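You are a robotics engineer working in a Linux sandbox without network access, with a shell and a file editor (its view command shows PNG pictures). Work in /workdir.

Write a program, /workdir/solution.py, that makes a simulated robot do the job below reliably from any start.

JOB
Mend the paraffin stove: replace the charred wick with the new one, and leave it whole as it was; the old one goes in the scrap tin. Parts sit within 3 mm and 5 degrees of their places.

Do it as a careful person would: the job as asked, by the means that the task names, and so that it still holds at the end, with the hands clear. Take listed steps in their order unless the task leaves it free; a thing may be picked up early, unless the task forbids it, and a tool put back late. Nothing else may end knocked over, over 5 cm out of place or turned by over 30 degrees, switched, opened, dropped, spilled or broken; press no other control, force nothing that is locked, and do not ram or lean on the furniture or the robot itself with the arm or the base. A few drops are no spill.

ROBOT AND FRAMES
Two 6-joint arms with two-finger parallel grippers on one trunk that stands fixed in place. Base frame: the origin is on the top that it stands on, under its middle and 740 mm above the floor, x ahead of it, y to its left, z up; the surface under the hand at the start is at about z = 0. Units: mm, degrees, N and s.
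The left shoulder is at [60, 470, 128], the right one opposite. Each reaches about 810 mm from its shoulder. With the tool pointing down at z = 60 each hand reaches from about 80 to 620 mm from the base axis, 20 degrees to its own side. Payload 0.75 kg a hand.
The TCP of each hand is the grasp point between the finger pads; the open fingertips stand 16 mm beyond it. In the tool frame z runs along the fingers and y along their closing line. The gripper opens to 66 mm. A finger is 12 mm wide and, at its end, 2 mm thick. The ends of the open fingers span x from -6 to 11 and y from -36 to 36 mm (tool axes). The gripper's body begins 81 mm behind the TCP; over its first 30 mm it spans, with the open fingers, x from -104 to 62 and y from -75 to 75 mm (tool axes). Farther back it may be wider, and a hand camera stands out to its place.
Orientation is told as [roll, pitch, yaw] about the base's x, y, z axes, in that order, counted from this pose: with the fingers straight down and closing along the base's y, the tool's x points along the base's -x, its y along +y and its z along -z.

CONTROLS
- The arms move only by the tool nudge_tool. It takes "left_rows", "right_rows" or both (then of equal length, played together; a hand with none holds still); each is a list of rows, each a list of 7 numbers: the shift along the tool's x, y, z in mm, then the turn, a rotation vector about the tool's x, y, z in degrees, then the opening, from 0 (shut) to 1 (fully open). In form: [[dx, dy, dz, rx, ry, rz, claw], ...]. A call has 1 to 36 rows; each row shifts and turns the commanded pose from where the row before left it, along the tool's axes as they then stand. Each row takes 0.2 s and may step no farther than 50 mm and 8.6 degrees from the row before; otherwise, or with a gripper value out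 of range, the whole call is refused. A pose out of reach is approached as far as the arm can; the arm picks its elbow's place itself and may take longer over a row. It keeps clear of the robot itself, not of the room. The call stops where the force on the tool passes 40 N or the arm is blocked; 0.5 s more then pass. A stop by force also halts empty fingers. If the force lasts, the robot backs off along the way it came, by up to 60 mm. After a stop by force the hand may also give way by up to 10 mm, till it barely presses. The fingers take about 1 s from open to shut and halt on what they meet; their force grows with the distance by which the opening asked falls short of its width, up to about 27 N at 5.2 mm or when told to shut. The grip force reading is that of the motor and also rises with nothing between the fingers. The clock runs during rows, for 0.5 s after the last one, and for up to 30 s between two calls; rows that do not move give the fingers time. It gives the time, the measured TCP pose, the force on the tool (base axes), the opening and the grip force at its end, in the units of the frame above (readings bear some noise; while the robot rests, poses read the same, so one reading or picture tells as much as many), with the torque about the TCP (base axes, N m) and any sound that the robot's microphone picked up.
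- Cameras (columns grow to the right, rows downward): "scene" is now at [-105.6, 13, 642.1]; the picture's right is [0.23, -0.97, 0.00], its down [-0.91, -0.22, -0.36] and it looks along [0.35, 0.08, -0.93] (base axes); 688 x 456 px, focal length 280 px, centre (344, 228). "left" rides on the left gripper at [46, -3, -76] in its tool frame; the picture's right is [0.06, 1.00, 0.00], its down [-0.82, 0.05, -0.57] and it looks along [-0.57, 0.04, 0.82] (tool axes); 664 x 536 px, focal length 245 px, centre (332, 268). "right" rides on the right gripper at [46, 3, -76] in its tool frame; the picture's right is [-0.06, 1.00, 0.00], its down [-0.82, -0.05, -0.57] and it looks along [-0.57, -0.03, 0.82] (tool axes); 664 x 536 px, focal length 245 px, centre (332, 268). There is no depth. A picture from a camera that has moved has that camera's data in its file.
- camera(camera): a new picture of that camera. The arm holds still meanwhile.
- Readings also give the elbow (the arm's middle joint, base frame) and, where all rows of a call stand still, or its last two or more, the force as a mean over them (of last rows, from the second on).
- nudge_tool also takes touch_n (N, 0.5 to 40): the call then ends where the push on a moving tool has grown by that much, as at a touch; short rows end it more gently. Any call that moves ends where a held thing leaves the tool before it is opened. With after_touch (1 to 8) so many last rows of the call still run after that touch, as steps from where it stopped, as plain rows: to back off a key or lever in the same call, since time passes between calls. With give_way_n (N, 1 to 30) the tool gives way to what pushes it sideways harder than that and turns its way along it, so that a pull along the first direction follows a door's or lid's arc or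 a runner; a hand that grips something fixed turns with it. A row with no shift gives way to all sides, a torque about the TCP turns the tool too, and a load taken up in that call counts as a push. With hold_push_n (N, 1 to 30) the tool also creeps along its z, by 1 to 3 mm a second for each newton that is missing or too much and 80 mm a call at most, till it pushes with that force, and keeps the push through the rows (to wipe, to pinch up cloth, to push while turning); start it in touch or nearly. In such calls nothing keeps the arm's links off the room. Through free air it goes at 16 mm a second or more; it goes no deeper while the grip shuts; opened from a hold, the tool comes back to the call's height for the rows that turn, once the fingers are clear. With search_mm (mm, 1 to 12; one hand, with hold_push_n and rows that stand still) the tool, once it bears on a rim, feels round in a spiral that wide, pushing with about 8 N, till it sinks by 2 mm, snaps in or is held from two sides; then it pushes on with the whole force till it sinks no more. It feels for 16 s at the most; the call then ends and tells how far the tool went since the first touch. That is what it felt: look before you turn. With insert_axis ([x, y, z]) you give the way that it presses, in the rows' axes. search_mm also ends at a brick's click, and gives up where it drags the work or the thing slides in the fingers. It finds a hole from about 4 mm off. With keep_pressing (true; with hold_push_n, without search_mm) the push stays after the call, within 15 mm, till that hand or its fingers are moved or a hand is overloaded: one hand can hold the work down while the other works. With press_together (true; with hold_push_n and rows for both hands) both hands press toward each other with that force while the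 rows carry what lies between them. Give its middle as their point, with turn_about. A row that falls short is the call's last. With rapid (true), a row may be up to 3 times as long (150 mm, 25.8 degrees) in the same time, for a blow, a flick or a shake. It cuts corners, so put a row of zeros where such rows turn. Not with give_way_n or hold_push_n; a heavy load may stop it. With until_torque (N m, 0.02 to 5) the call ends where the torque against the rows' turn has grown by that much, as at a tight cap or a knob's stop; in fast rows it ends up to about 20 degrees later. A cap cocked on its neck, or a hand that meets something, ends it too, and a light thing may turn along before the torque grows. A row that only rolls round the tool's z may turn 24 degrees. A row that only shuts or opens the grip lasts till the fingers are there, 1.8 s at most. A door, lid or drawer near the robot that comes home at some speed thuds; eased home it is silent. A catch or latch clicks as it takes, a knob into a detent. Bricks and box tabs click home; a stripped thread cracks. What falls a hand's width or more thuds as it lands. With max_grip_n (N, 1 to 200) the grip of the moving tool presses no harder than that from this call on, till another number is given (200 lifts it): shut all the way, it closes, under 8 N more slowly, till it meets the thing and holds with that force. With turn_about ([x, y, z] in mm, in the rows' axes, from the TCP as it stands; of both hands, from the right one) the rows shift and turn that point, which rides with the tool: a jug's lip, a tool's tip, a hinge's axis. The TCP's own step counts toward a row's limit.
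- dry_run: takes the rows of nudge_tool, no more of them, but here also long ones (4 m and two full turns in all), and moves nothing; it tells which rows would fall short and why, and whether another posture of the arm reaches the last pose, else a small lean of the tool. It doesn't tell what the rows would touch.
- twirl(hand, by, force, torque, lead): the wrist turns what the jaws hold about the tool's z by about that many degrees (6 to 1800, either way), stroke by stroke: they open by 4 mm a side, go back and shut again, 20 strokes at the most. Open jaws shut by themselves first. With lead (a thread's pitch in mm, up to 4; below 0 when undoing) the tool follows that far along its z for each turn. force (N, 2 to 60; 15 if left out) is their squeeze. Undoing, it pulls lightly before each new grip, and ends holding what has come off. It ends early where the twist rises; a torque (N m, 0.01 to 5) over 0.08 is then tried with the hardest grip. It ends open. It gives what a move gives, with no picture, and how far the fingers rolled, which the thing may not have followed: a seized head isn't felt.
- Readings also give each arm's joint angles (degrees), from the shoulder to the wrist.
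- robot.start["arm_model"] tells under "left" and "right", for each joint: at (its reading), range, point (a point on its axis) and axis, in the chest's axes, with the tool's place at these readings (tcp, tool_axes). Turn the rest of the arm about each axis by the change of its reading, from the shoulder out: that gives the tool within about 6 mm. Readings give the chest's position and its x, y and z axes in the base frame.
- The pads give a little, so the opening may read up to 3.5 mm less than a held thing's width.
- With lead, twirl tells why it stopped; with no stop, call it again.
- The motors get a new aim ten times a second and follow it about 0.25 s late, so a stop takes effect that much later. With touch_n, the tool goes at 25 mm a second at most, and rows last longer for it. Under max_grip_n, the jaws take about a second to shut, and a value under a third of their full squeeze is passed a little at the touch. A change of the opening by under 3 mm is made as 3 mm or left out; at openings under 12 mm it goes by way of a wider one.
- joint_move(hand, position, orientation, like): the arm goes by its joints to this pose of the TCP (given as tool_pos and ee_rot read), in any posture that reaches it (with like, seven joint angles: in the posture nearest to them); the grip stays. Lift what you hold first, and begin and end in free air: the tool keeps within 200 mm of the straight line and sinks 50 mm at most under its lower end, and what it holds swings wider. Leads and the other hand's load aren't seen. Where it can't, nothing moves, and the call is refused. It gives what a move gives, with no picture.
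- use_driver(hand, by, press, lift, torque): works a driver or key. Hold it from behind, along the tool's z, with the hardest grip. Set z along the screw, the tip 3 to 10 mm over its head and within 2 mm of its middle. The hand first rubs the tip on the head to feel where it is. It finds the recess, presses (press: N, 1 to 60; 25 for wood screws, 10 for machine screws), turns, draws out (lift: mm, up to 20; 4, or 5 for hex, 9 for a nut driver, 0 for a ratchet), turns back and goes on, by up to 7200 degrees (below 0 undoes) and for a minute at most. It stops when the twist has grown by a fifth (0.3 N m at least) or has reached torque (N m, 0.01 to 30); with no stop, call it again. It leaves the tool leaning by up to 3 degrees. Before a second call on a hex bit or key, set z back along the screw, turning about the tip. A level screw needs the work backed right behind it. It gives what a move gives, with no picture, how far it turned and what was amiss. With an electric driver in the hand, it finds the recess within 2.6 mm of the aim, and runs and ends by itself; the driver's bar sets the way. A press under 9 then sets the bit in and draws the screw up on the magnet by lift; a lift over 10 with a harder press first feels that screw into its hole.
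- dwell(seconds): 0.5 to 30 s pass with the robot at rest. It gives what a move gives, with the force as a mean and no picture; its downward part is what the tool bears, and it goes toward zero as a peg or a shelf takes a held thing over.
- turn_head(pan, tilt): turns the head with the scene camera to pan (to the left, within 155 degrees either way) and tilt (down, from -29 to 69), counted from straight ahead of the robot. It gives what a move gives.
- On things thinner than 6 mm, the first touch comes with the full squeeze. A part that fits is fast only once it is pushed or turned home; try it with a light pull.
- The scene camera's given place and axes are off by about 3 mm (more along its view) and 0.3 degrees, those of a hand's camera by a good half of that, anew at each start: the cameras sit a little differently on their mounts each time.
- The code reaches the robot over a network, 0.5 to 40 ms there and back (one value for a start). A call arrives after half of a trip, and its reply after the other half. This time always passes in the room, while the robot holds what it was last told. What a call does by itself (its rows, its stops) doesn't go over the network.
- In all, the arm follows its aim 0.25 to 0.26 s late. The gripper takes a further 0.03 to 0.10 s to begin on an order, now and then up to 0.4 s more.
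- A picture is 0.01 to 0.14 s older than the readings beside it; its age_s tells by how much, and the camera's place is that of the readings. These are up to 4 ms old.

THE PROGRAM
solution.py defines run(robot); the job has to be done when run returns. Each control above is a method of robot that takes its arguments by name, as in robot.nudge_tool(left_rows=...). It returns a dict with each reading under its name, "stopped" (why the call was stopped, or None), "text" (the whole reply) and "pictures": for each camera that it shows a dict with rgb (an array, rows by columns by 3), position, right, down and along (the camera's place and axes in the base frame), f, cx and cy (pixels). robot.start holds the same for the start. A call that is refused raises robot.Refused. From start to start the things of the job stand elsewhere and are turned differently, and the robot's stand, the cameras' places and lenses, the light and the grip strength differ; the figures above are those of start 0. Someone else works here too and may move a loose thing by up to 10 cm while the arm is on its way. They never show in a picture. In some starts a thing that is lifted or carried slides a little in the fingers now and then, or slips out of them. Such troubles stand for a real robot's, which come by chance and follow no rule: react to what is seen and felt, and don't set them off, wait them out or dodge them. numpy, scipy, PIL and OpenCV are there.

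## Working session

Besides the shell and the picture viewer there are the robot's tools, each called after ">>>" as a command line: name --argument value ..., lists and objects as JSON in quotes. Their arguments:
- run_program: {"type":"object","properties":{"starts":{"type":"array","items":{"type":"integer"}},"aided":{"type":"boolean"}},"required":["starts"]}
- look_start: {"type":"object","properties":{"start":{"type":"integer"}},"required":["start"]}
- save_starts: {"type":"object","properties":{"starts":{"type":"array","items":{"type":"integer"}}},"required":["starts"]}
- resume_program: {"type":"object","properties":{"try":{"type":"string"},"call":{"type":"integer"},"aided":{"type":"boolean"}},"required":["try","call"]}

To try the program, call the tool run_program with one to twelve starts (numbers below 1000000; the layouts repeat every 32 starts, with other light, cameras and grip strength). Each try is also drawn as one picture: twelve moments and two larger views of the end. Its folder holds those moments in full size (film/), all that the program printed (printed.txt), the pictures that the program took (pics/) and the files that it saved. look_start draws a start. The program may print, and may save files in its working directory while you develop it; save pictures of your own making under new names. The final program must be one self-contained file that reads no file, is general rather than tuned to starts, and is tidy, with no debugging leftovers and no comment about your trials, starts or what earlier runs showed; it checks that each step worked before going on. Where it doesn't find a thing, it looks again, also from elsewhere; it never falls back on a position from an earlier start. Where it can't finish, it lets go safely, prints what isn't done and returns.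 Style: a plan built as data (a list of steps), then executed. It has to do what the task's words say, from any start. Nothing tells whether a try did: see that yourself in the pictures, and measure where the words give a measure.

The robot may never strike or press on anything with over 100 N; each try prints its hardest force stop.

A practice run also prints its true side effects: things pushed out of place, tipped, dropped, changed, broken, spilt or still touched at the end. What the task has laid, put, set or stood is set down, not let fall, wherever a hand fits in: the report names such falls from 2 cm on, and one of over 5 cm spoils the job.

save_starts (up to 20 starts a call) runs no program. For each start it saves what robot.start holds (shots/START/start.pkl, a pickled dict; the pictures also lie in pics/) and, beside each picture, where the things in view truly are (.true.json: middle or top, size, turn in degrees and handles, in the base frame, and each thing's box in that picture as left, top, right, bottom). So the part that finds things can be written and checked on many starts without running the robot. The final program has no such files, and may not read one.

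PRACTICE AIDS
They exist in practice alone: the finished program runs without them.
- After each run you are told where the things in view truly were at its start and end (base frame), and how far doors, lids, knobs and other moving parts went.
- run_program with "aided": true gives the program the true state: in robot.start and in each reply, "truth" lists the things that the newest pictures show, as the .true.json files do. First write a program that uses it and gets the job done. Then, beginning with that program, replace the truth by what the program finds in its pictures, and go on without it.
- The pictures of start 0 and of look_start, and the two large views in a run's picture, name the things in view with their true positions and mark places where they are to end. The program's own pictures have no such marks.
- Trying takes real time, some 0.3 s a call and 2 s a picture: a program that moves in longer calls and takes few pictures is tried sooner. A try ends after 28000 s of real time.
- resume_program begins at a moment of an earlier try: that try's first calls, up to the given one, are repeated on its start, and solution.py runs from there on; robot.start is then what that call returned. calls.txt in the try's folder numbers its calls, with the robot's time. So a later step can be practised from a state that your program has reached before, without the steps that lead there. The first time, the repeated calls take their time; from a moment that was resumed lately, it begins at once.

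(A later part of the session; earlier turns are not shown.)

```bash
cd /workdir && wc -l src/*.py dev/*.py && cat src/a_core.py src/b_vision.py
```

```text
   211 src/a_core.py
   340 src/b_vision.py
   114 src/c_parts.py
   251 src/d_hand.py
   221 src/e_table.py
   430 src/f_job.py
    26 dev/J.py
   238 dev/L.py
    22 dev/P.py
    88 dev/R.py
  1567 dev/S.py
    42 dev/ba.py
    34 dev/base0.py
    11 dev/e1.py
    32 dev/e2.py
    11 dev/e2a.py
    32 dev/e3.py
     6 dev/geo0.py
    69 dev/hooks.py
    20 dev/j1.py
    13 dev/j2.py
    32 dev/j3.py
    22 dev/j4.py
    25 dev/kin.py
    59 dev/lib0.py
     8 dev/ov.py
    18 dev/sheet.py
    21 dev/t1.py
    22 dev/t10.py
    10 dev/t11.py
    17 dev/t12.py
    11 dev/t13.py
    26 dev/t14.py
     6 dev/t15.py
    60 dev/t16.py
    12 dev/t17.py
    16 dev/t18.py
    20 dev/t2.py
    10 dev/t3.py
    15 dev/t4.py
    45 dev/t5.py
    15 dev/t6.py
     8 dev/t7.py
    30 dev/t8.py
    18 dev/t9.py
    16 dev/tools0.py
   157 dev/vis0.py
     1 dev/x0.py
    52 dev/x1.py
    48 dev/x2.py
  4578 total
"""Mend the paraffin stove: strip it, swap the wick, and build it up again.

The arms' readings are some millimetres and degrees off, so every grasp and every fit is aimed by
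matching the parts' outlines in the hand camera's picture. Units: mm and degrees; poses are 4 x 4.
"""
import math
from dataclasses import dataclass

import cv2
import numpy as np
from scipy.spatial import ConvexHull
from scipy.spatial.distance import cdist
from scipy.spatial.transform import Rotation


class Trouble(Exception):
    """A step that can't be finished."""


# ---------------------------------------------------------------- poses

UP = np.array([0.0, 0.0, 1.0])


def turn(axis, degrees):
    c, s = math.cos(math.radians(degrees)), math.sin(math.radians(degrees))
    if axis == "x":
        return np.array([[1, 0, 0], [0, c, -s], [0, s, c]])
    if axis == "y":
        return np.array([[c, 0, s], [0, 1, 0], [-s, 0, c]])
    return np.array([[c, -s, 0], [s, c, 0], [0, 0, 1]])


def pose(position=(0, 0, 0), rotation=np.eye(3)):
    T = np.eye(4)
    T[:3, :3], T[:3, 3] = rotation, position
    return T


def inverse(T):
    return pose(-T[:3, :3].T @ T[:3, 3], T[:3, :3].T)


def carry(T, points):
    return np.asarray(points, float) @ T[:3, :3].T + T[:3, 3]


def rotvec(R):
    return Rotation.from_matrix(R).as_rotvec()


def twist(x):
    """The pose of a rotation vector (radians) and a shift."""
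    return pose(x[3:], Rotation.from_rotvec(x[:3]).as_matrix())


def untwist(T):
    return np.r_[rotvec(T[:3, :3]), T[:3, 3]]


def nudged(T, x):
    """T turned about its own origin and shifted, both in the outer frame's axes."""
    return pose(T[:3, 3] + x[3:], Rotation.from_rotvec(x[:3]).as_matrix() @ T[:3, :3])


def raised(T, height):
    return pose(T[:3, 3] + height * UP, T[:3, :3])


def between(A, B, share):
    return nudged(A, share * np.r_[rotvec(B[:3, :3] @ A[:3, :3].T), B[:3, 3] - A[:3, 3]])


def apart(A, B, lever):
    """How far two poses differ, with a turn counted at a lever."""
    return np.linalg.norm(untwist(inverse(A) @ B) * [lever, lever, lever, 1, 1, 1])


def steps(A, B, spacing):
    """Poses on the straight way from A to B, without A."""
    turned = math.degrees(np.linalg.norm(rotvec(B[:3, :3] @ A[:3, :3].T)))
    count = max(1, math.ceil(max(np.linalg.norm(B[:3, 3] - A[:3, 3]) / spacing, turned / 6)))
    return [between(A, B, (i + 1) / count) for i in range(count)]


def heading(T):
    return math.degrees(math.atan2(T[1, 0] - T[0, 1], T[0, 0] + T[1, 1]))


def tilt(T):
    return math.degrees(math.acos(np.clip(T[2, 2], -1, 1)))


def upright(position, yaw=0.0):
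    return pose(position, turn("z", yaw))


def wrapped(degrees, period=360.0):
    return (degrees + period / 2) % period - period / 2


def flat_grid(reach, pitch):
    """Points of a level grid that reaches so far to each side."""
    x, y = np.meshgrid(*(np.arange(-r, r + pitch / 2, pitch) for r in np.broadcast_to(reach, 2)))
    return np.c_[x.ravel(), y.ravel(), np.zeros(x.size)]


def spread(degrees, mm):
    """A covariance of a twist from its standard deviations."""
    return np.diag(np.r_[np.radians(np.broadcast_to(degrees, 3)), np.broadcast_to(mm, 3)] ** 2)


def into_camera(camera, point):
    """Maps a twist about a point (outer axes) to the same twist in the camera's frame."""
    back = camera[:3, :3].T
    lever = np.cross(np.eye(3), camera[:3, 3] - point).T
    return np.block([[back, np.zeros((3, 3))], [back @ lever, back]])


# ---------------------------------------------------------------- the arms' geometry

SIDES = {"left": 1.0, "right": -1.0}
FINGERS_DOWN = np.diag([-1.0, 1.0, -1.0])
TOOL_AXES = np.array([[0.0, 0, 1], [0, 1, 0], [-1, 0, 0]])
UPPER_ARM, FOREARM, HAND_LENGTH = np.array([59.55, 0, 300]), 300.0, 199.7
JOINT_LOW = np.array([-172, -100, 24, -170, 12, -170])
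JOINT_HIGH = np.array([172, 67, 172, 170, 122, 170])


def shoulder(side):
    return np.array([60, 470 * SIDES[side], 128])


def linkage(side, q):
    """The tool's pose, the elbow and the wrist at these six joint angles."""
    s = -SIDES[side]
    R = turn("z", s * q[0]) @ turn("y", q[1])
    elbow = shoulder(side) + R @ UPPER_ARM
    R = R @ turn("y", q[2] - 90)
    wrist = elbow + FOREARM * R[:, 0]
    R = R @ turn("x", s * q[3]) @ turn("y", q[4]) @ turn("x", s * q[5])
    return pose(wrist + HAND_LENGTH * R[:, 0], R @ TOOL_AXES), elbow, wrist


def forward(side, q):
    return linkage(side, q)[0]


def joints_for(side, T):
    """Joint angles for a tool pose; a pose beyond reach gets a stretched elbow."""
    s = -SIDES[side]
    w = T[:3, 3] - HAND_LENGTH * T[:3, 2] - shoulder(side)
    upper, crank = np.linalg.norm(UPPER_ARM), math.atan2(UPPER_ARM[0], UPPER_ARM[2])
    bend = math.acos(np.clip((w @ w - upper**2 - FOREARM**2) / (2 * upper * FOREARM), -1, 1))
    sweep = math.atan2(w[1], w[0])
    lift = math.atan2(math.hypot(w[0], w[1]), w[2]) - crank
    lift -= math.atan2(FOREARM * math.sin(bend), upper + FOREARM * math.cos(bend))
    arm = turn("z", math.degrees(sweep)) @ turn("y", math.degrees(lift + bend + crank) - 90)
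    M = arm.T @ T[:3, :3] @ TOOL_AXES.T
    wrist = s * math.atan2(M[1, 0], -M[2, 0]), math.acos(np.clip(M[0, 0], -1, 1)), s * math.atan2(M[0, 1], M[0, 2])
    return np.degrees([s * sweep, lift, bend + crank, *wrist])


def ease(q):
    """How many degrees the joints are from the ends of their useful ranges."""
    return min((q - JOINT_LOW).min(), (JOINT_HIGH - q).min())


def joint_twists(side, q):
    """The tool's twist (about the TCP, base axes) for one degree of each joint."""
    T = forward(side, q)
    moved = [forward(side, q + 0.01 * step) for step in np.eye(6)]
    return np.array([np.r_[rotvec(M[:3, :3] @ T[:3, :3].T), M[:3, 3] - T[:3, 3]] for M in moved]).T / 0.01


def bearing(side, point):
    d = np.asarray(point[:2]) - shoulder(side)[:2]
    return math.degrees(math.atan2(d[1], d[0]))


def tool_axes(azimuth, lean):
    """Fingers down and leaning toward the azimuth, closing level across it."""
    return turn("z", azimuth) @ turn("y", -lean) @ FINGERS_DOWN



# The robot's bulk, as rows of (x, y, z, radius).

def chain(start, end, radius, count):
    return np.c_[np.linspace(start, end, count), np.full(count, radius)]


def moved_balls(T, balls):
    return np.c_[carry(T, balls[:, :3]), balls[:, 3]]


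FINGER_BALLS = np.array([[4, 2, 9, 8], [3, 8, -9, 14], [0, 15, -32, 24], [-5, 24, -60, 28]], float)
PALM_BALLS = np.array([[x, y, -98, 24] for x in (-80, -50, -20, 10, 38) for y in (-52, -18, 18, 52)]
                      + [[0, 0, -130, 42], [0, 0, -165, 42], [0, 0, -200, 42], [-70, 0, -130, 42]], float)
TRUNK_BALLS = np.vstack([[0, 0, 20, 55], chain((-10, 0, 60), (-110, 0, 600), 34, 16),
                         *(chain((60, y, 30), (60, y, 130), 68, 3) for y in (-470, 470))])


def arm_balls(side, q, gap):
    """The upper arm, and everything beyond the elbow."""
    T, elbow, wrist = linkage(side, q)
    finger = FINGER_BALLS + [0, gap / 2, 0, 0]
    gripper = moved_balls(T, np.vstack([finger, finger * [1, -1, 1, 1], PALM_BALLS]))
    middle = (elbow + wrist) / 2
    return (np.vstack([chain(shoulder(side), elbow, 30, 8), chain(elbow, middle, 36, 4)[:-1]]),
            np.vstack([chain(middle, wrist, 30, 4), gripper]))

# ---------------------------------------------------------------- shapes and their outlines

UNSEEN, SMOOTH, SHARP = -1, 0, 1


class Shape:
    """A body of revolution about z, with any flat-sided pieces.

    section: its (radius, height, kind) corners, anticlockwise. lines: straight edges as (start, end,
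    normals of the two faces that meet there). blocks: convex pieces as half spaces; they hide things.
    fittings: (radius, height) of anything else that stands out from it and has to be kept clear of.
    """

    def __init__(self, section=(), lines=(), blocks=(), fittings=()):
        section = np.reshape(np.array(section, float), (-1, 3))
        self.corners, self.kinds = section[:, :2], section[:, 2]
        self.lines, self.blocks = lines, blocks
        outermost = np.vstack([self.corners, *fittings])
        self.hull = half_spaces(np.vstack([outermost, outermost * [-1, 1]])) if len(section) else None
        extremes = np.vstack([self.corners, *([math.hypot(*line[0][:2]), line[0][2]] for line in lines)])
        self.radius, self.height = extremes.max(0)

    def bulk(self):
        """Balls of no size that fill the cylinder round the shape."""
        a = np.radians(np.arange(0, 360, 22.5))
        level = np.vstack([[0, 0], np.c_[np.cos(a), np.sin(a)], np.c_[np.cos(a), np.sin(a)][::2] / 2]) * self.radius
        heights = np.linspace(0, self.height, 2 + int(self.height / 40))
        return np.array([[x, y, z, 0] for z in heights for x, y in level])

    def distance(self, points):
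        """How far each point is, at the least, from the shape's bulk."""
        gaps = [(points @ planes[:, :3].T + planes[:, 3]).max(1) for planes in self.blocks]
        if self.hull is not None:
            gaps.append((np.c_[np.hypot(*points.T[:2]), points[:, 2]] @ self.hull[:, :2].T + self.hull[:, 2]).max(1))
        return np.min(gaps, axis=0)

    def round_outline(self, eye, pitch):
        """Rows of (corner, next corner, share, angle, tangent), about `pitch` radians apart to the eye."""
        corners, rows = self.corners, [np.zeros((0, 7))]
        sides = np.diff(corners, axis=0)
        normals = np.c_[sides[:, 1], -sides[:, 0]] / np.linalg.norm(sides, axis=1)[:, None]
        away, toward = math.hypot(eye[0], eye[1]), math.atan2(eye[1], eye[0])
        for i, (r, z) in enumerate(corners):
            if r <= 0 or self.kinds[i] == UNSEEN:
                continue
            distance = max(30.0, math.hypot(away - r / 2, eye[2] - z))
            count = int(np.clip(2 * math.pi * r / distance / pitch, 16, 200))
            a = (np.arange(count) + 0.5) * 2 * math.pi / count
            first, second = (n[0] * (away * np.cos(a) - r) + n[1] * (eye[2] - z) > 0
                             for n in normals[[i - 1, i % len(normals)]])
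            a = a[first | second if self.kinds[i] == SHARP else first ^ second] + toward
            rows.append(np.c_[np.full((len(a), 2), i), 0 * a, a, -np.sin(a), np.cos(a), 0 * a])
        for i, ((r, z), side, n) in enumerate(zip(corners, sides, normals)):
            if n[0] < 0.05 or self.kinds[i] == self.kinds[i + 1] == UNSEEN:
                continue
            graze = (r - n[1] / n[0] * (eye[2] - z)) / max(away, 1e-6)
            if abs(graze) < 1:
                for a in (toward - math.acos(graze), toward + math.acos(graze)):
                    out = np.array([math.cos(a), math.sin(a), 0])
                    along = side[0] * out + side[1] * UP
                    t = self.shares(r * out + z * UP - eye, along, pitch)
                    rows.append(np.c_[np.tile([i, i + 1], (len(t), 1)), t, np.tile([a, *along], (len(t), 1))])
        return np.vstack(rows)

    @staticmethod
    def shares(ray, along, pitch):
        ray = ray + along / 2
        seen = math.sqrt(max((along @ along) * (ray @ ray) - (along @ ray) ** 2, 0)) / (ray @ ray)
        count = int(np.clip(seen / pitch, 1, 200))
        return (np.arange(count) + 0.5) / count

    def outline(self, eye, pitch):
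        """Points on the edges and silhouettes that face the eye, with their tangents."""
        rows = self.round_outline(eye, pitch)
        first, second = self.corners[rows[:, 0].astype(int)], self.corners[rows[:, 1].astype(int)]
        r, z = (first + (second - first) * rows[:, 2:3]).T
        points, tangents = [np.c_[r * np.cos(rows[:, 3]), r * np.sin(rows[:, 3]), z]], [rows[:, 4:]]
        for start, end, *normals in self.lines:
            if any((eye - start) @ n > 0 for n in normals):
                t = self.shares(start - eye, end - start, pitch)
                points.append(start + t[:, None] * (end - start))
                tangents.append(np.tile(end - start, (len(t), 1)))
        return np.vstack(points), np.vstack(tangents)

    def hides(self, points, eye, skin=1.5):
        """Whether the shape lies between each point and the eye."""
        length = np.linalg.norm(eye - points, axis=1)[:, None]
        ray = (eye - points) / length
        r, z = self.corners[:-1].T
        dr, dz = np.diff(self.corners, axis=0).T
        dz = np.where(np.abs(dz) < 1e-3, 1e-3, dz)
        u0, u1 = (points[:, 2:] - z) / dz, ray[:, 2:] / dz
        r0, r1 = r + dr * u0, dr * u1
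        a = (ray[:, :2] ** 2).sum(1)[:, None] - r1**2
        b = (points[:, :2] * ray[:, :2]).sum(1)[:, None] - r0 * r1
        square = b * b - a * ((points[:, :2] ** 2).sum(1)[:, None] - r0**2)
        hidden = np.zeros(len(points), bool)
        for sign in (-1, 1):
            t = (sign * np.sqrt(np.maximum(square, 0)) - b) / np.where(a == 0, 1e-12, a)
            hidden |= ((square > 0) & (t > skin) & (t < length) & (np.abs(u0 + u1 * t - 0.5) <= 0.5)).any(1)
        for planes in self.blocks:
            slope = ray @ planes[:, :3].T
            t = -(points @ planes[:, :3].T + planes[:, 3]) / np.where(slope == 0, 1e-12, slope)
            enter = np.maximum(np.where(slope < 0, t, -np.inf).max(1), skin)
            hidden |= enter < np.minimum(np.where(slope >= 0, t, np.inf).min(1), length[:, 0])
        return hidden


def half_spaces(points):
    return np.unique(ConvexHull(points).equations.round(6), axis=0)


def plate(section, half_width, yaw):
    """Edges and half spaces of an upright plate with this anticlockwise (x, z) section."""
    R, lines = turn("z", yaw), []
    corners = np.array([[x, 0, z] for x, z in section], float) @ R.T
    sides = np.roll(corners, -1, axis=0) - corners
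    across = R[:, 1] * half_width
    normals = np.cross(across, sides)
    for i, (corner, side) in enumerate(zip(corners, sides)):
        lines += [(corner + a, corner + side + a, normals[i], a) for a in (across, -across)]
        lines.append((corner - across, corner + across, normals[i], normals[i - 1]))
    return lines, half_spaces(np.vstack([corners + across, corners - across]))


# ---------------------------------------------------------------- matching outlines in a picture

FINGER_EDGES = np.array([[16.1, 19.0, -22], [8.9, 0.37, 16.4], [-1.1, 0.08, 15.7], [-24.7, 6.6, -50]])
FINGER_HULLS = (np.vstack([FINGER_EDGES, [[9, 2, 16.4], [20, 4, -33], [20, 27, -33], [-25, 30, -58]]]),
                np.array([[x, y, z] for x, z in ((20, -33), (27, -45), (5, -75), (-30, -85)) for y in (5, 50)]))


SLANTS = 16


def hidden(points, items):
    """Which points of the camera's frame lie behind any of the (shape, pose) items."""
    behind = np.zeros(len(points), bool)
    for shape, T in items:
        back = inverse(T)
        behind[~behind] = shape.hides(carry(back, points[~behind]), back[:3, 3])
    return behind


def camera_pose(picture):
    axes = np.c_[picture["right"], picture["down"], picture["along"]]
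    return pose(picture["position"], Rotation.from_matrix(axes).as_matrix())


class View:
    """A picture, prepared for finding edges. Its methods take points in the camera's frame."""

    def __init__(self, picture):
        self.focal, self.centre = picture["f"], np.array([picture["cx"], picture["cy"]]) - 0.5
        self.image = cv2.GaussianBlur(picture["rgb"].astype(np.float32), (0, 0), 0.8)
        level = np.sqrt(cv2.GaussianBlur(self.image.mean(2), (0, 0), 2.0) + 15)[..., None] / 10
        self.slopes = [cv2.Sobel(self.image, -1, dx, 1 - dx, ksize=1) / (2 * level) for dx in (1, 0)]
        self.free = np.zeros(self.image.shape[:2], bool)
        self.free[3:-3, 3:-3] = True
        self.slants = {}

    def mask_fingers(self, mount, gap):
        mask = np.zeros(self.free.shape, np.uint8)
        for hull in FINGER_HULLS:
            for side in (-1, 1):
                pixels = self.project(carry(inverse(mount), (hull + [0, gap / 2, 0]) * [1, side, 1]))
                cv2.fillConvexPoly(mask, cv2.convexHull(pixels.round().astype(np.int32)), 1)
        self.free &= cv2.dilate(mask, np.ones((7, 7), np.uint8)) == 0

    def mask_balls(self, centres, radii):
        mask = np.zeros(self.free.shape, np.uint8)
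        for centre, pixel, radius in zip(centres, self.project(centres).round().astype(int), radii):
            if centre[2] > radius:
                cv2.circle(mask, pixel.tolist(), int(self.focal * radius * np.linalg.norm(centre) / centre[2] ** 2), 1, -1)
        self.free &= mask == 0

    def project(self, points):
        return self.focal * points[..., :2] / np.maximum(points[..., 2:], 1.0) + self.centre

    def sample(self, layer, pixels):
        x, y = np.moveaxis(pixels, -1, 0).astype(np.float32)
        return cv2.remap(layer, x, y, cv2.INTER_LINEAR, borderMode=cv2.BORDER_REFLECT)

    def cells(self, points):
        column, row = np.moveaxis(self.project(points).round().astype(int), -1, 0)
        return np.clip(row, 0, self.free.shape[0] - 1), np.clip(column, 0, self.free.shape[1] - 1)

    def shows(self, points):
        return (points[..., 2] > 15) & self.free[self.cells(points)]

    def outline(self, items, spacing):
        """Points on the outline of (shape, pose) items that these leave open, and its normals in the picture."""
        found = [[carry(T, p), t @ T[:3, :3].T] for shape, T in items
                 for p, t in [shape.outline(inverse(T)[:3, 3], spacing / self.focal)]]
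        points, tangents = (np.vstack(column) for column in zip(*found))
        keep = ~hidden(points, items) & (points[:, 2] > 15)
        points, tangents = points[keep], tangents[keep]
        along = self.project(points + 1e-3 * tangents) - self.project(points)
        along /= np.maximum(np.linalg.norm(along, axis=1), 1e-12)[:, None]
        return points, np.c_[-along[:, 1], along[:, 0]]

    def marks(self, items, others=(), spacing=4.0):
        """The visible outline of the items: its points, their pixels and normals there."""
        points, normals = self.outline(items, spacing)
        keep = self.shows(points) & ~hidden(points, others)
        return points[keep], self.project(points[keep]), normals[keep]

    def edges(self, pixels, normals, reach):
        """How far along each normal the nearest clear edge lies, and its weight from 0 to 1."""
        offsets = np.arange(-reach - 1, reach + 1.01, 0.5)
        along = np.c_[normals[:, 1], -normals[:, 0]]
        slope = sum(self.sample(layer, (pixels + k * along)[:, None] + offsets[:, None] * normals[:, None])
                    * normals[:, axis, None, None] for axis, layer in enumerate(self.slopes) for k in (-1.5, 0, 1.5))
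        size = np.linalg.norm(slope, axis=2) / 3
        middle = size[:, 2:-2]
        merit = ((middle >= size[:, 1:-3]) & (middle > size[:, 3:-1])) * middle / (middle + 8)
        merit *= np.exp(-0.5 * (offsets[2:-2] / (0.6 * reach)) ** 2)
        best, row = merit.argmax(1) + 2, np.arange(len(size))
        before, peak, after = size[row, best - 2], size[row, best], size[row, best + 2]
        fraction = np.clip((before - after) / (2 * np.minimum(before - 2 * peak + after, -1e-6)), -0.5, 0.5)
        return offsets[best] + fraction, (merit.max(1) > 0) * peak**2 / (peak**2 + 9)

    def edginess(self, points, normals, width):
        """For each row of points, how well edges of about the right slant lie within a width of them."""
        if width not in self.slants:
            (gx, gy), layers = self.slopes, []
            for a in np.arange(SLANTS) * math.pi / SLANTS:
                c, s = math.cos(a), math.sin(a)
                size = np.maximum(np.linalg.norm(c * gx + s * gy, axis=2) - np.linalg.norm(c * gy - s * gx, axis=2), 0)
                layer = cv2.dilate(size / (size + 4), np.ones((width | 1, width | 1)))
                layers.append(np.where(self.free, cv2.GaussianBlur(layer, (0, 0), 0.3 * width + 0.4), 0.3))
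            self.slants[width] = np.array(layers, np.float32)
        slant = np.round(np.arctan2(normals[:, 1], normals[:, 0]) * SLANTS / math.pi).astype(int) % SLANTS
        return self.slants[width][(slant, *self.cells(points))].mean(-1)

    def leverage(self, points, normals):
        """How many pixels each point moves along its normal for a twist in the camera's frame."""
        depth = points[:, 2:]
        g = self.focal * np.c_[normals / depth, -(normals * points[:, :2]).sum(1)[:, None] / depth**2]
        return np.c_[np.cross(points, g), g]

    def slid(self, items, others, covariance, count=4):
        """Likely motions of the items within their covariance, by sliding the outline over the picture."""
        points, pixels, normals = self.marks(items, others, spacing=7.0)
        if len(points) < 10:
            return []
        J = self.leverage(np.tile(points.mean(0), (2, 1)), np.eye(2))
        scatter = J @ covariance @ J.T
        reach = min(3 * math.sqrt(scatter.diagonal().max()), 60)
        if reach < 4:
            return []
        gain = covariance @ J.T @ np.linalg.inv(scatter)
        steps = np.arange(-reach, reach + 0.1, 1.5)
        twists = np.stack(np.meshgrid(steps, steps), -1).reshape(-1, 2) @ gain.T
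        moved = points + np.cross(twists[:, None, :3], points) + twists[:, None, 3:]
        merit = self.edginess(moved, normals, 1).reshape(len(steps), -1)
        peaks = np.flatnonzero(merit >= cv2.dilate(merit, np.ones((3, 3))))
        return [twist(twists[i]) for i in peaks[np.argsort(-merit.flat[peaks])][:count]]

    def scattered(self, items, others, covariance, middle, count=6):
        """The likeliest of many random motions round a middle one."""
        points, _, normals = self.marks([(shape, middle @ T) for shape, T in items], others, spacing=7.0)
        if len(points) < 10:
            return []
        twists = np.random.default_rng(0).multivariate_normal(np.zeros(6), covariance, 6000, method="eigh")
        moved = points + np.cross(twists[:, None, :3], points) + twists[:, None, 3:]
        return [twist(twists[i]) @ middle for i in np.argsort(-self.edginess(moved, normals, 3))[:count]]

    def match(self, items, covariance, others=()):
        """The rigid motion of the items, within a covariance, that lays their outline on the edges."""
        covariance = covariance + spread(0.01, 0.01)
        stiffness = np.linalg.inv(covariance)

        def best_of(motions, *rivals):
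            return max([*rivals, *(self.refine(items, others, m, stiffness) for m in motions)], key=lambda m: m.merit)

        best = best_of([np.eye(4), *self.slid(items, others, covariance)])
        for share in (1.5, 0.5, 0.2):
            if best.score < 0.7:
                middle = best.motion if share < 1 else np.eye(4)
                best = best_of(self.scattered(items, others, share * covariance, middle), best)
        return best

    def sweep(self, items, camera, middle, reach, yaws=(0,), grain=2, others=(), count=10):
        """Places, the best first, within reach of a middle, where the items stand on the table.

        The items' poses are counted from their foot. Gives (match, the foot's pose) pairs.
        """
        back, peaks = inverse(camera), []
        pitch = grain * np.linalg.norm(camera[:3, 3] - [*middle[:2], 0]) / self.focal
        shifts = pitch * flat_grid(7.5, 1)
        for cell in flat_grid(np.ceil(np.divide(reach, 16 * pitch) - 0.5), 1) * 16 * pitch + [*middle[:2], 0]:
            for yaw in yaws:
                points, normals = self.outline([(s, back @ upright(cell, yaw) @ T) for s, T in items], 2.0 * grain)
                if len(points) >= 10:
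                    merit = self.edginess(points + (shifts @ back[:3, :3].T)[:, None], normals, grain + 1)
                    peaks.append((merit.max(), upright(cell + shifts[merit.argmax()], yaw)))
        found = []
        for _, foot in sorted(peaks, key=lambda peak: -peak[0])[:count]:
            by_foot = into_camera(camera, foot[:3, 3])
            looseness = spread((0.3, 0.3, 5), (3 * pitch, 3 * pitch, 2))
            match = self.refine([(s, back @ foot @ T) for s, T in items], others, np.eye(4),
                                np.linalg.inv(by_foot @ looseness @ by_foot.T))
            foot = camera @ match.motion @ back @ foot
            found.append((match, upright([*foot[:2, 3], 0], heading(foot))))
        return sorted(found, key=lambda pair: -pair[0].merit)

    def refine(self, items, others, motion, stiffness):
        for reach in (7, 5, 4, 3, 2, 2):
            points, normals = self.outline([(shape, motion @ T) for shape, T in items], 4.0)
            seen = self.shows(points) & ~hidden(points, others)
            if seen.sum() < 10:
                return Match(motion, np.linalg.inv(stiffness))
            points, normals = points[seen], normals[seen]
            pixels = self.project(points)
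            offsets, clear = self.edges(pixels, normals, reach)
            J, step, so_far = self.leverage(points, normals), np.zeros(6), untwist(motion)
            for _ in range(5):
                weights = clear / (1 + ((offsets - J @ step) / (0.25 * reach)) ** 2) ** 2 / max(1.0, 0.3 * reach) ** 2
                information = J.T @ (J * weights[:, None]) + stiffness
                step = np.linalg.solve(information, J.T @ (weights * offsets) - stiffness @ so_far)
            motion = twist(step) @ motion
        score = float(np.mean(clear * np.exp(-0.5 * ((offsets - J @ step) / 0.7) ** 2)))
        surprise = untwist(motion) @ stiffness @ untwist(motion)
        return Match(motion, np.linalg.inv(information), score, seen.mean(), surprise)


@dataclass
class Match:
    motion: np.ndarray
    covariance: np.ndarray
    score: float = 0.0  # the share of the visible outline that lies on an edge
    seen: float = 0.0  # the share of the outline that is visible
    surprise: float = 0.0

    @property
    def merit(self):
        return self.score * min(1.0, 0.5 + self.seen) - 0.003 * self.surprise
```

```bash
cd /workdir && cat src/c_parts.py
```

```text
# ---------------------------------------------------------------- the parts

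TANK = Shape([(0, 0, -1), (98, 0, -1), (100, 3, -1), (100, 38.4, 0), (99.1, 41.7, 0), (96.6, 45, 0), (59.9, 60, 1),
              (55.9, 72, 1), (55.9, 84, 1), (51.7, 84, 1), (49.85, 80.9, 1), (49.85, 72, 1), (17.9, 72, 1),
              (17.9, 113.5, 0), (16.7, 116, 1), (0, 116, -1)], fittings=[(118, 0), (118, 82)])
WICK = Shape([(18.5, 0, -1), (22.45, 0, 1), (22.45, 50.4, 0), (21.4, 52, 1), (19.6, 52, 0), (18.5, 50.5, 1),
              (18.5, 0, -1)])
CHARRED = Shape(np.insert(np.c_[WICK.corners, WICK.kinds], 2, (22.45, 38, 1), axis=0))
COLLAR = Shape([(23, 0, -1), (29.6, 0, 1), (29.6, 29.9, 1), (26.1, 30, 1), (26.1, 53.4, 1), (24.15, 56.2, 0),
                (20.2, 56.5, 1), (20.2, 53, -1), (23, 53, -1), (23, 0, -1)])
INNER = Shape([(13.3, 0, -1), (16.4, 0, 0), (17.9, 1.5, 0), (17.9, 80, 1), (14.7, 80.1, 1), (13.3, 77.8, 1),
               (13.3, 0, -1)])
OUTER = Shape([(26.4, 0, -1), (29.7, 0, 1), (29.7, 86, 1), (26.4, 86, 1), (26.4, 0, -1)])
SPREADER = Shape([(0, 0, -1), (11.3, 0, 1), (12.7, 2.5, 0), (12.7, 8.9, -1), (28.3, 8.9, 1), (28.3, 12, 1),
                  (6.8, 15.2, 1), (6.8, 30.4, 0), (5.5, 33, 1), (0, 33, -1)])
DRUM = Shape([(45, 0, -1), (49.2, 0, 1), (49.2, 172, 1), (45.8, 172, 1), (25.85, 172, 1), (25.85, 170, -1),
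              (45, 170, -1), (45, 0, -1)])
FINS = [plate([(30, 12), (62, 12), (85, 26), (85, 34), (30, 34)], 4, yaw) for yaw in (45, 135, 225, 315)]
SUPPORT = Shape([(50.2, 0, -1), (54.9, 0, 1), (54.9, 12, 1), (50.2, 12, -1), (50.2, 0, -1)],
                [line for lines, _ in FINS for line in lines], [block for _, block in FINS])


def tin_shape(length=60.0, width=50.0, height=30.0, wall=3.0, floor=4.0, rounding=8.0):
    lines, walls = [], []
    for yaw, out, half in ((0, length, width), (90, width, length), (180, length, width), (270, width, length)):
        R = turn("z", yaw)
        for x, z, facing in ((out, height, UP), (out - wall, height, UP), (out - wall, floor, -R[:, 0])):
            lines.append((R @ [x, rounding - half, z], R @ [x, half - rounding, z], facing))
        corners = [[x, y, z] for x in (out - wall, out) for y in (-half, half) for z in (0, height)]
        walls.append(half_spaces(corners @ R.T))
    return Shape(lines=lines, blocks=walls)


TIN = tin_shape()
EASEL = plate([(-96.5, 0), (96.5, 0), (52, 265)], 210, 0)
LEAFLET = Shape(lines=EASEL[0], blocks=[EASEL[1]])


FULL_GAP = 66.0
PAD = np.array([3.5, 0.0, 10.0])  # where the fingers bear, in the tool's frame


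@dataclass(frozen=True)
class Fit:
    """How a part sits on the stove, and how it is held."""
    shape: Shape
    seat: float  # the height of its foot on the stove
    mouth: float  # the height at which its foot meets the part that guides it
    pads: float  # the height of the finger pads above its foot
    width: float  # between the fingers
    across: float = 0.0  # from its axis to the middle of the grip
    force: float = 200.0
    lean: float = 30.0  # of the fingers, from straight down
    finned: bool = False  # held along one of four fins
    pinched: bool = False  # held by its lid, so that it blinds the hand's camera

    @property
    def opening(self):
        return min(self.width + 19, FULL_GAP)

    def grips(self):
        """Tool poses in the part's frame, each with its cost; any of them may be turned about the part."""
        for lean in sorted(range(15, 81, 5), key=lambda lean: abs(lean - self.lean - 1)):
            ahead = (self.shape.height - self.pads) * math.tan(math.radians(lean)) if self.pinched else 0
            for across in sorted({self.across, -self.across}):
                R = tool_axes(0, lean)
                grip = pose([ahead, across, self.pads] - R @ PAD, R)
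                yield abs(lean - self.lean) / 5, upright((0, 0, 0), 45 if self.finned else 0) @ grip


PARTS = {
    "new wick": Fit(WICK, seat=72, mouth=116, pads=38, width=44, force=15),
    "charred wick": Fit(CHARRED, seat=72, mouth=116, pads=38, width=44, force=15),
    "collar": Fit(COLLAR, seat=72, mouth=124, pads=42, width=51),
    "inner flame tube": Fit(INNER, seat=116, mouth=127, pads=62, width=34.5),
    "outer flame tube": Fit(OUTER, seat=102, mouth=128.5, pads=68, width=58),
    "flame spreader": Fit(SPREADER, seat=187, mouth=196, pads=24.5, width=12.5),
    "drum": Fit(DRUM, seat=72, mouth=84, pads=162, width=24, across=36, lean=35, pinched=True),
    "pan support": Fit(SUPPORT, seat=232, mouth=244, pads=29, width=54.5, across=57.5, finned=True),
}


@dataclass(eq=False)
class Thing:
    name: str
    shape: Shape
    pose: np.ndarray = None
    base: "Thing" = None  # what it sits on or in, if not the table

    @property
    def place(self):
        return self.pose[:3, 3]

    @property
    def fit(self):
        return PARTS[self.name]


class Rig:
    """The robot and its newest readings."""

    def __init__(self, robot):
        self.robot, self.state = robot, robot.start

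    def call(self, name, **arguments):
        try:
            self.state = getattr(self.robot, name)(**arguments)
        except self.robot.Refused as refusal:
            raise Trouble(f"{name} was refused: {refusal}") from refusal
        return self.state

    def picture(self, camera):
        return self.robot.camera(camera=camera)["pictures"][camera]
```

```bash
cd /workdir && cat src/d_hand.py
```

```text
# ---------------------------------------------------------------- one hand

SLACK = np.array([0.16, 0.23, 0.25, 0.1, 0.15, 0.1])  # by how much a joint's command must lead it
STRAIN = np.array([0, 0.0019, 0, 0, 0, 0])  # the shoulder's added slack and sag, per mm of the arm's overhang
PATIENCE = 12.0  # how far the arm may fall behind its aim before it counts as held up
BEARING = 9.0  # an upward force that the joints' friction doesn't feign
DRIFT = spread(0.5, 1.5)  # the part of the readings' error that changes with posture


class Hand:
    """An arm and its camera. Poses are true ones, in the base frame, unless they are called readings.

    The readings' error is estimated by a Kalman filter over six joint offsets, a shift of the whole arm
    and a twist that drifts with posture. The joints' friction acts as slack, which each move takes up.
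    """

    def __init__(self, rig, side, picture):
        self.rig, self.side = rig, side
        self.claw, self.held, self.hold = 1.0, None, None
        self.aim, self.play = self.joints(), np.zeros(6)
        self.error, self.last_look = np.zeros(15), self.aim
        self.doubt = np.diag(np.r_[1.0, 0.6, 0.8, 1.5, 2.0, 2.0, 3.0, 3.0, 3.0, np.sqrt(DRIFT.diagonal())] ** 2)
        self.mount = inverse(self.reading()) @ camera_pose(picture)

    # -- where it is

    def read(self, name):
        return self.rig.state[f"{self.side}_{name}"]

    def reading(self):
        turned = Rotation.from_euler("xyz", self.read("ee_rot"), degrees=True).as_matrix()
        return pose(self.read("tool_pos"), turned @ FINGERS_DOWN)

    def joints(self):
        return joints_for(self.side, self.reading())

    def error_map(self, q):
        return np.c_[joint_twists(self.side, q), np.eye(6)[:, 3:], np.eye(6)]

    def pose_at(self, q):
        return nudged(forward(self.side, q), self.error_map(q) @ self.error)

    def pose(self):
        return self.pose_at(self.joints())

    def joints_to(self, goal):
        q = joints_for(self.side, goal)
        for _ in range(2):
            q = joints_for(self.side, nudged(goal, -self.error_map(q) @ self.error))
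        return q

    def load(self):
        """The pose of the thing in the fingers."""
        return self.pose() @ self.hold

    def grips(self, part):
        return abs(self.read("finger_gap") - part.fit.width) < 5

    def burden(self):
        return self.held and (self.held.shape, self.hold)

    def bulk(self):
        balls = [*arm_balls(self.side, self.joints(), self.read("finger_gap"))]
        if self.held:
            balls.append(moved_balls(self.load(), self.held.shape.bulk() + [0, 0, 0, 10]))
        return np.vstack(balls)

    # -- seeing

    def calibrate(self, picture):
        """Finds where the camera sits on the hand, from the edges of the fingers."""
        lines = []
        for side in (-1, 1):
            corners = (FINGER_EDGES + [0, self.read("finger_gap") / 2, 0]) * [1, side, 1]
            lines += [(a, b, self.mount[:3, 3] - a) for a, b in zip(corners, corners[1:])]
        found = View(picture).match([(Shape(lines=lines), inverse(self.mount))], spread(0.15, (1.3, 1.3, 2.3)))
        if found.score > 0.6:
            self.mount = self.mount @ inverse(found.motion)
        return found.score > 0.6

    def look(self):
        view = View(self.rig.picture(self.side))
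        view.mask_fingers(self.mount, self.read("finger_gap"))
        self.let_drift(np.abs(self.joints() - self.last_look).max())
        self.last_look = self.joints()
        return view

    def let_drift(self, degrees):
        keep = np.r_[np.ones(9), np.full(6, math.exp(-0.03 - degrees / 40))]
        self.error *= keep
        self.doubt *= np.outer(keep, keep)
        self.doubt[9:, 9:] += DRIFT * (1 - keep[-1] ** 2)

    def in_camera(self, things):
        back = inverse(self.pose() @ self.mount)
        return [(t.shape, inverse(self.mount) @ self.hold if t is self.held else back @ t.pose) for t in things]

    def find(self, view, things, others, looseness, pivot=(0, 0, 0), least=0.4):
        """Matches things that stand together; corrects them, within their looseness, and the hand."""
        tool = self.pose()
        camera = tool @ self.mount
        by_hand = -into_camera(camera, tool[:3, 3]) @ self.error_map(self.joints())
        by_thing = into_camera(camera, carry(things[0].pose, pivot))
        prior = by_hand @ self.doubt @ by_hand.T + by_thing @ looseness @ by_thing.T
        found = view.match(self.in_camera(things), prior, self.in_camera(t for t in others if t not in things))
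        if found.merit < least:
            return False
        gain = self.doubt @ by_hand.T @ np.linalg.inv(prior)
        self.error += gain @ untwist(found.motion)
        self.doubt -= gain @ (prior - found.covariance) @ gain.T
        if looseness.any():
            motion = self.pose() @ self.mount @ found.motion @ inverse(camera)
            for thing in things:
                thing.pose = motion @ thing.pose
        return True

    def sees(self, view, thing, others):
        """Whether a thing shows just where it is thought to be."""
        by_thing = into_camera(self.pose() @ self.mount, thing.place)
        return view.match(self.in_camera([thing]), by_thing @ spread(1, 1.2) @ by_thing.T,
                          self.in_camera(t for t in others if t is not thing)).score > 0.45

    def find_load(self, view, others, looseness, least=0.4):
        """Matches the thing in the fingers and corrects how it is held."""
        by_thing = into_camera(self.mount, PAD)
        found = view.match(self.in_camera([self.held]), by_thing @ looseness @ by_thing.T,
                           self.in_camera(t for t in others if t is not self.held))
        if found.merit >= least:
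            self.hold = self.mount @ found.motion @ inverse(self.mount) @ self.hold
        return found.merit >= least

    def learn_load(self, seen):
        """Takes in where another camera has seen the thing in the fingers."""
        tool, true = self.pose(), seen @ inverse(self.hold)
        self.error[9:] += np.r_[rotvec(true[:3, :3] @ tool[:3, :3].T), true[:3, 3] - tool[:3, 3]]

    # -- moving

    def strain(self):
        T, elbow, wrist = linkage(self.side, self.aim)
        return STRAIN * np.linalg.norm((0.4 * elbow + 0.45 * wrist + 0.15 * T[:3, 3] - shoulder(self.side))[:2])

    def command(self):
        """The pose that has to be asked for, to get to the aim; `play` is the slack's share that is taken up."""
        return forward(self.side, self.aim + self.play * (SLACK + self.strain()) - self.strain())

    def anchor(self):
        """In free air: takes the place that the arm has come to as its aim."""
        q = self.joints()
        self.aim, self.play = q, np.clip(self.play + (self.aim - q) / (SLACK + self.strain()), -1, 1)

    def run(self, path, pace=25.0, rest=0, take_up=1.0, **options):
        """Moves the aim through these joint angles, at up to `pace` mm a row."""
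        rows = []
        for q in path:
            here = self.command()
            self.play = take_up * np.where(np.abs(q - self.aim) > 0.03, np.sign(q - self.aim), self.play)
            self.aim = np.array(q, float)
            step = untwist(inverse(here) @ self.command())
            count = max(1, math.ceil(max(np.linalg.norm(step[3:]) / pace, math.degrees(np.linalg.norm(step[:3])) / 6)))
            for i in range(count):
                shift = Rotation.from_rotvec(-step[:3] * i / count).apply(step[3:] / count)
                rows.append([*shift.tolist(), *np.degrees(step[:3] / count).tolist(), self.claw])
        rows += [[0.0] * 6 + [self.claw]] * rest
        for i in range(0, len(rows), 36):
            stopped = self.rig.call("nudge_tool", **{f"{self.side}_rows": rows[i:i + 36]}, **options)["stopped"]
            if stopped:
                self.anchor()
                raise Trouble(f"the {self.side} hand was stopped: {stopped}")

    def relax(self):
        """Stops pressing on whatever it touches."""
        self.run([self.joints()], pace=8.0, take_up=0.0)

    def follow(self, tools, pace=25.0):
        """Through free air, along these poses."""
        self.anchor()
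        self.run([self.joints_to(T) for T in tools], pace)

    def glide(self, goal, pace=15.0):
        self.follow(steps(self.pose(), goal, 20.0), pace)

    def big_joint_step(self, q, point, shift):
        """The change of the three big joints that shifts a point of the tool's frame."""
        twists = joint_twists(self.side, q)[:, :3].T
        rates = twists[:, 3:] + np.cross(twists[:, :3], forward(self.side, q)[:3, :3] @ point)
        return np.r_[np.linalg.solve(rates.T, shift), 0, 0, 0]

    def above(self, goal, point, height):
        """The pose from which the big joints alone lower a point of the tool's frame to its goal."""
        q = self.joints_to(goal)
        T = self.pose_at(q + self.big_joint_step(q, point, height * UP))
        return nudged(T, np.r_[0, 0, 0, carry(goal, point) + height * UP - carry(T, point)])

    def trim(self, point, goal, tolerance=0.45, tries=6):
        """Brings a point of the tool's frame to a goal by the big joints, as the wrist moves in jerks."""
        for attempt in range(tries):
            self.anchor()
            miss = goal - carry(self.pose(), point)
            if np.linalg.norm(miss * [1, 1, 0.25]) < tolerance * (1 + 0.15 * attempt):
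                break
            self.run([self.aim + self.big_joint_step(self.aim, point, miss)], pace=8.0)

    def settle(self, goal, point, tolerance=0.45):
        """Comes to a pose in free air: first in its turn, then exactly with one point."""
        for _ in range(3):
            if np.abs(self.joints_to(goal) - self.joints())[3:].max() < 0.7:
                break
            self.glide(goal)
        self.trim(point, carry(goal, point), tolerance)

    def advance(self, point, goal, step, patience, shift):
        """Takes a point of the tool's frame up or down to a goal, steering at each step; False if held up."""
        way, behind = math.copysign(1, goal[2] - carry(self.pose(), point)[2]), 0.0
        while True:
            miss = goal - carry(self.pose(), point)
            if way * miss[2] < 0.8:
                return True
            if behind > patience or (way < 0 and behind > 4 and self.read("contact_force")[2] > BEARING):
                return False
            onward = min(step, max(way * miss[2], 1.5), patience + 1 - behind)
            shift(np.r_[0.7 * np.clip(miss[:2], -2, 2) * (np.linalg.norm(miss[:2]) > 0.7), way * onward])
            gained = max(way * (miss - goal + carry(self.pose(), point))[2], 0)
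            behind = max(behind + onward - gained, 0) * (0.5 if gained > 0.6 * onward else 1)

    def creep(self, point, goal, step):
        """A short, exact descent by the big joints alone."""
        def shift(by):
            self.run([self.aim + self.big_joint_step(self.aim, point, by)], pace=8.0)

        self.anchor()
        return carry(self.pose(), point)[2] < goal[2] or self.advance(point, goal, step, PATIENCE, shift)

    def slide(self, point, height, step=10.0, patience=PATIENCE):
        """Straight up or down without turning, as a guided part has to go."""
        def shift(by):
            aimed = self.pose_at(self.aim)
            self.run([self.joints_to(T) for T in steps(aimed, pose(by) @ aimed, 4.0)], pace=5.0)

        return self.advance(point, np.r_[carry(self.pose(), point)[:2], height], step, patience, shift)

    def shake(self):
        """A small, dying shake about the aim, which frees a part that binds."""
        middle, swing = self.aim, np.array([0.25, -0.45, 0.35, 0.3, 0.3, 0.2])
        self.run([middle + size * swing for size in (1, -1, 0.7, -0.7, 0.4, -0.4, 0)], pace=4.0)

    def set_gap(self, gap, **options):
        self.claw = float(np.clip(gap / FULL_GAP, 0, 1))
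        self.run([], rest=3, **options)
```

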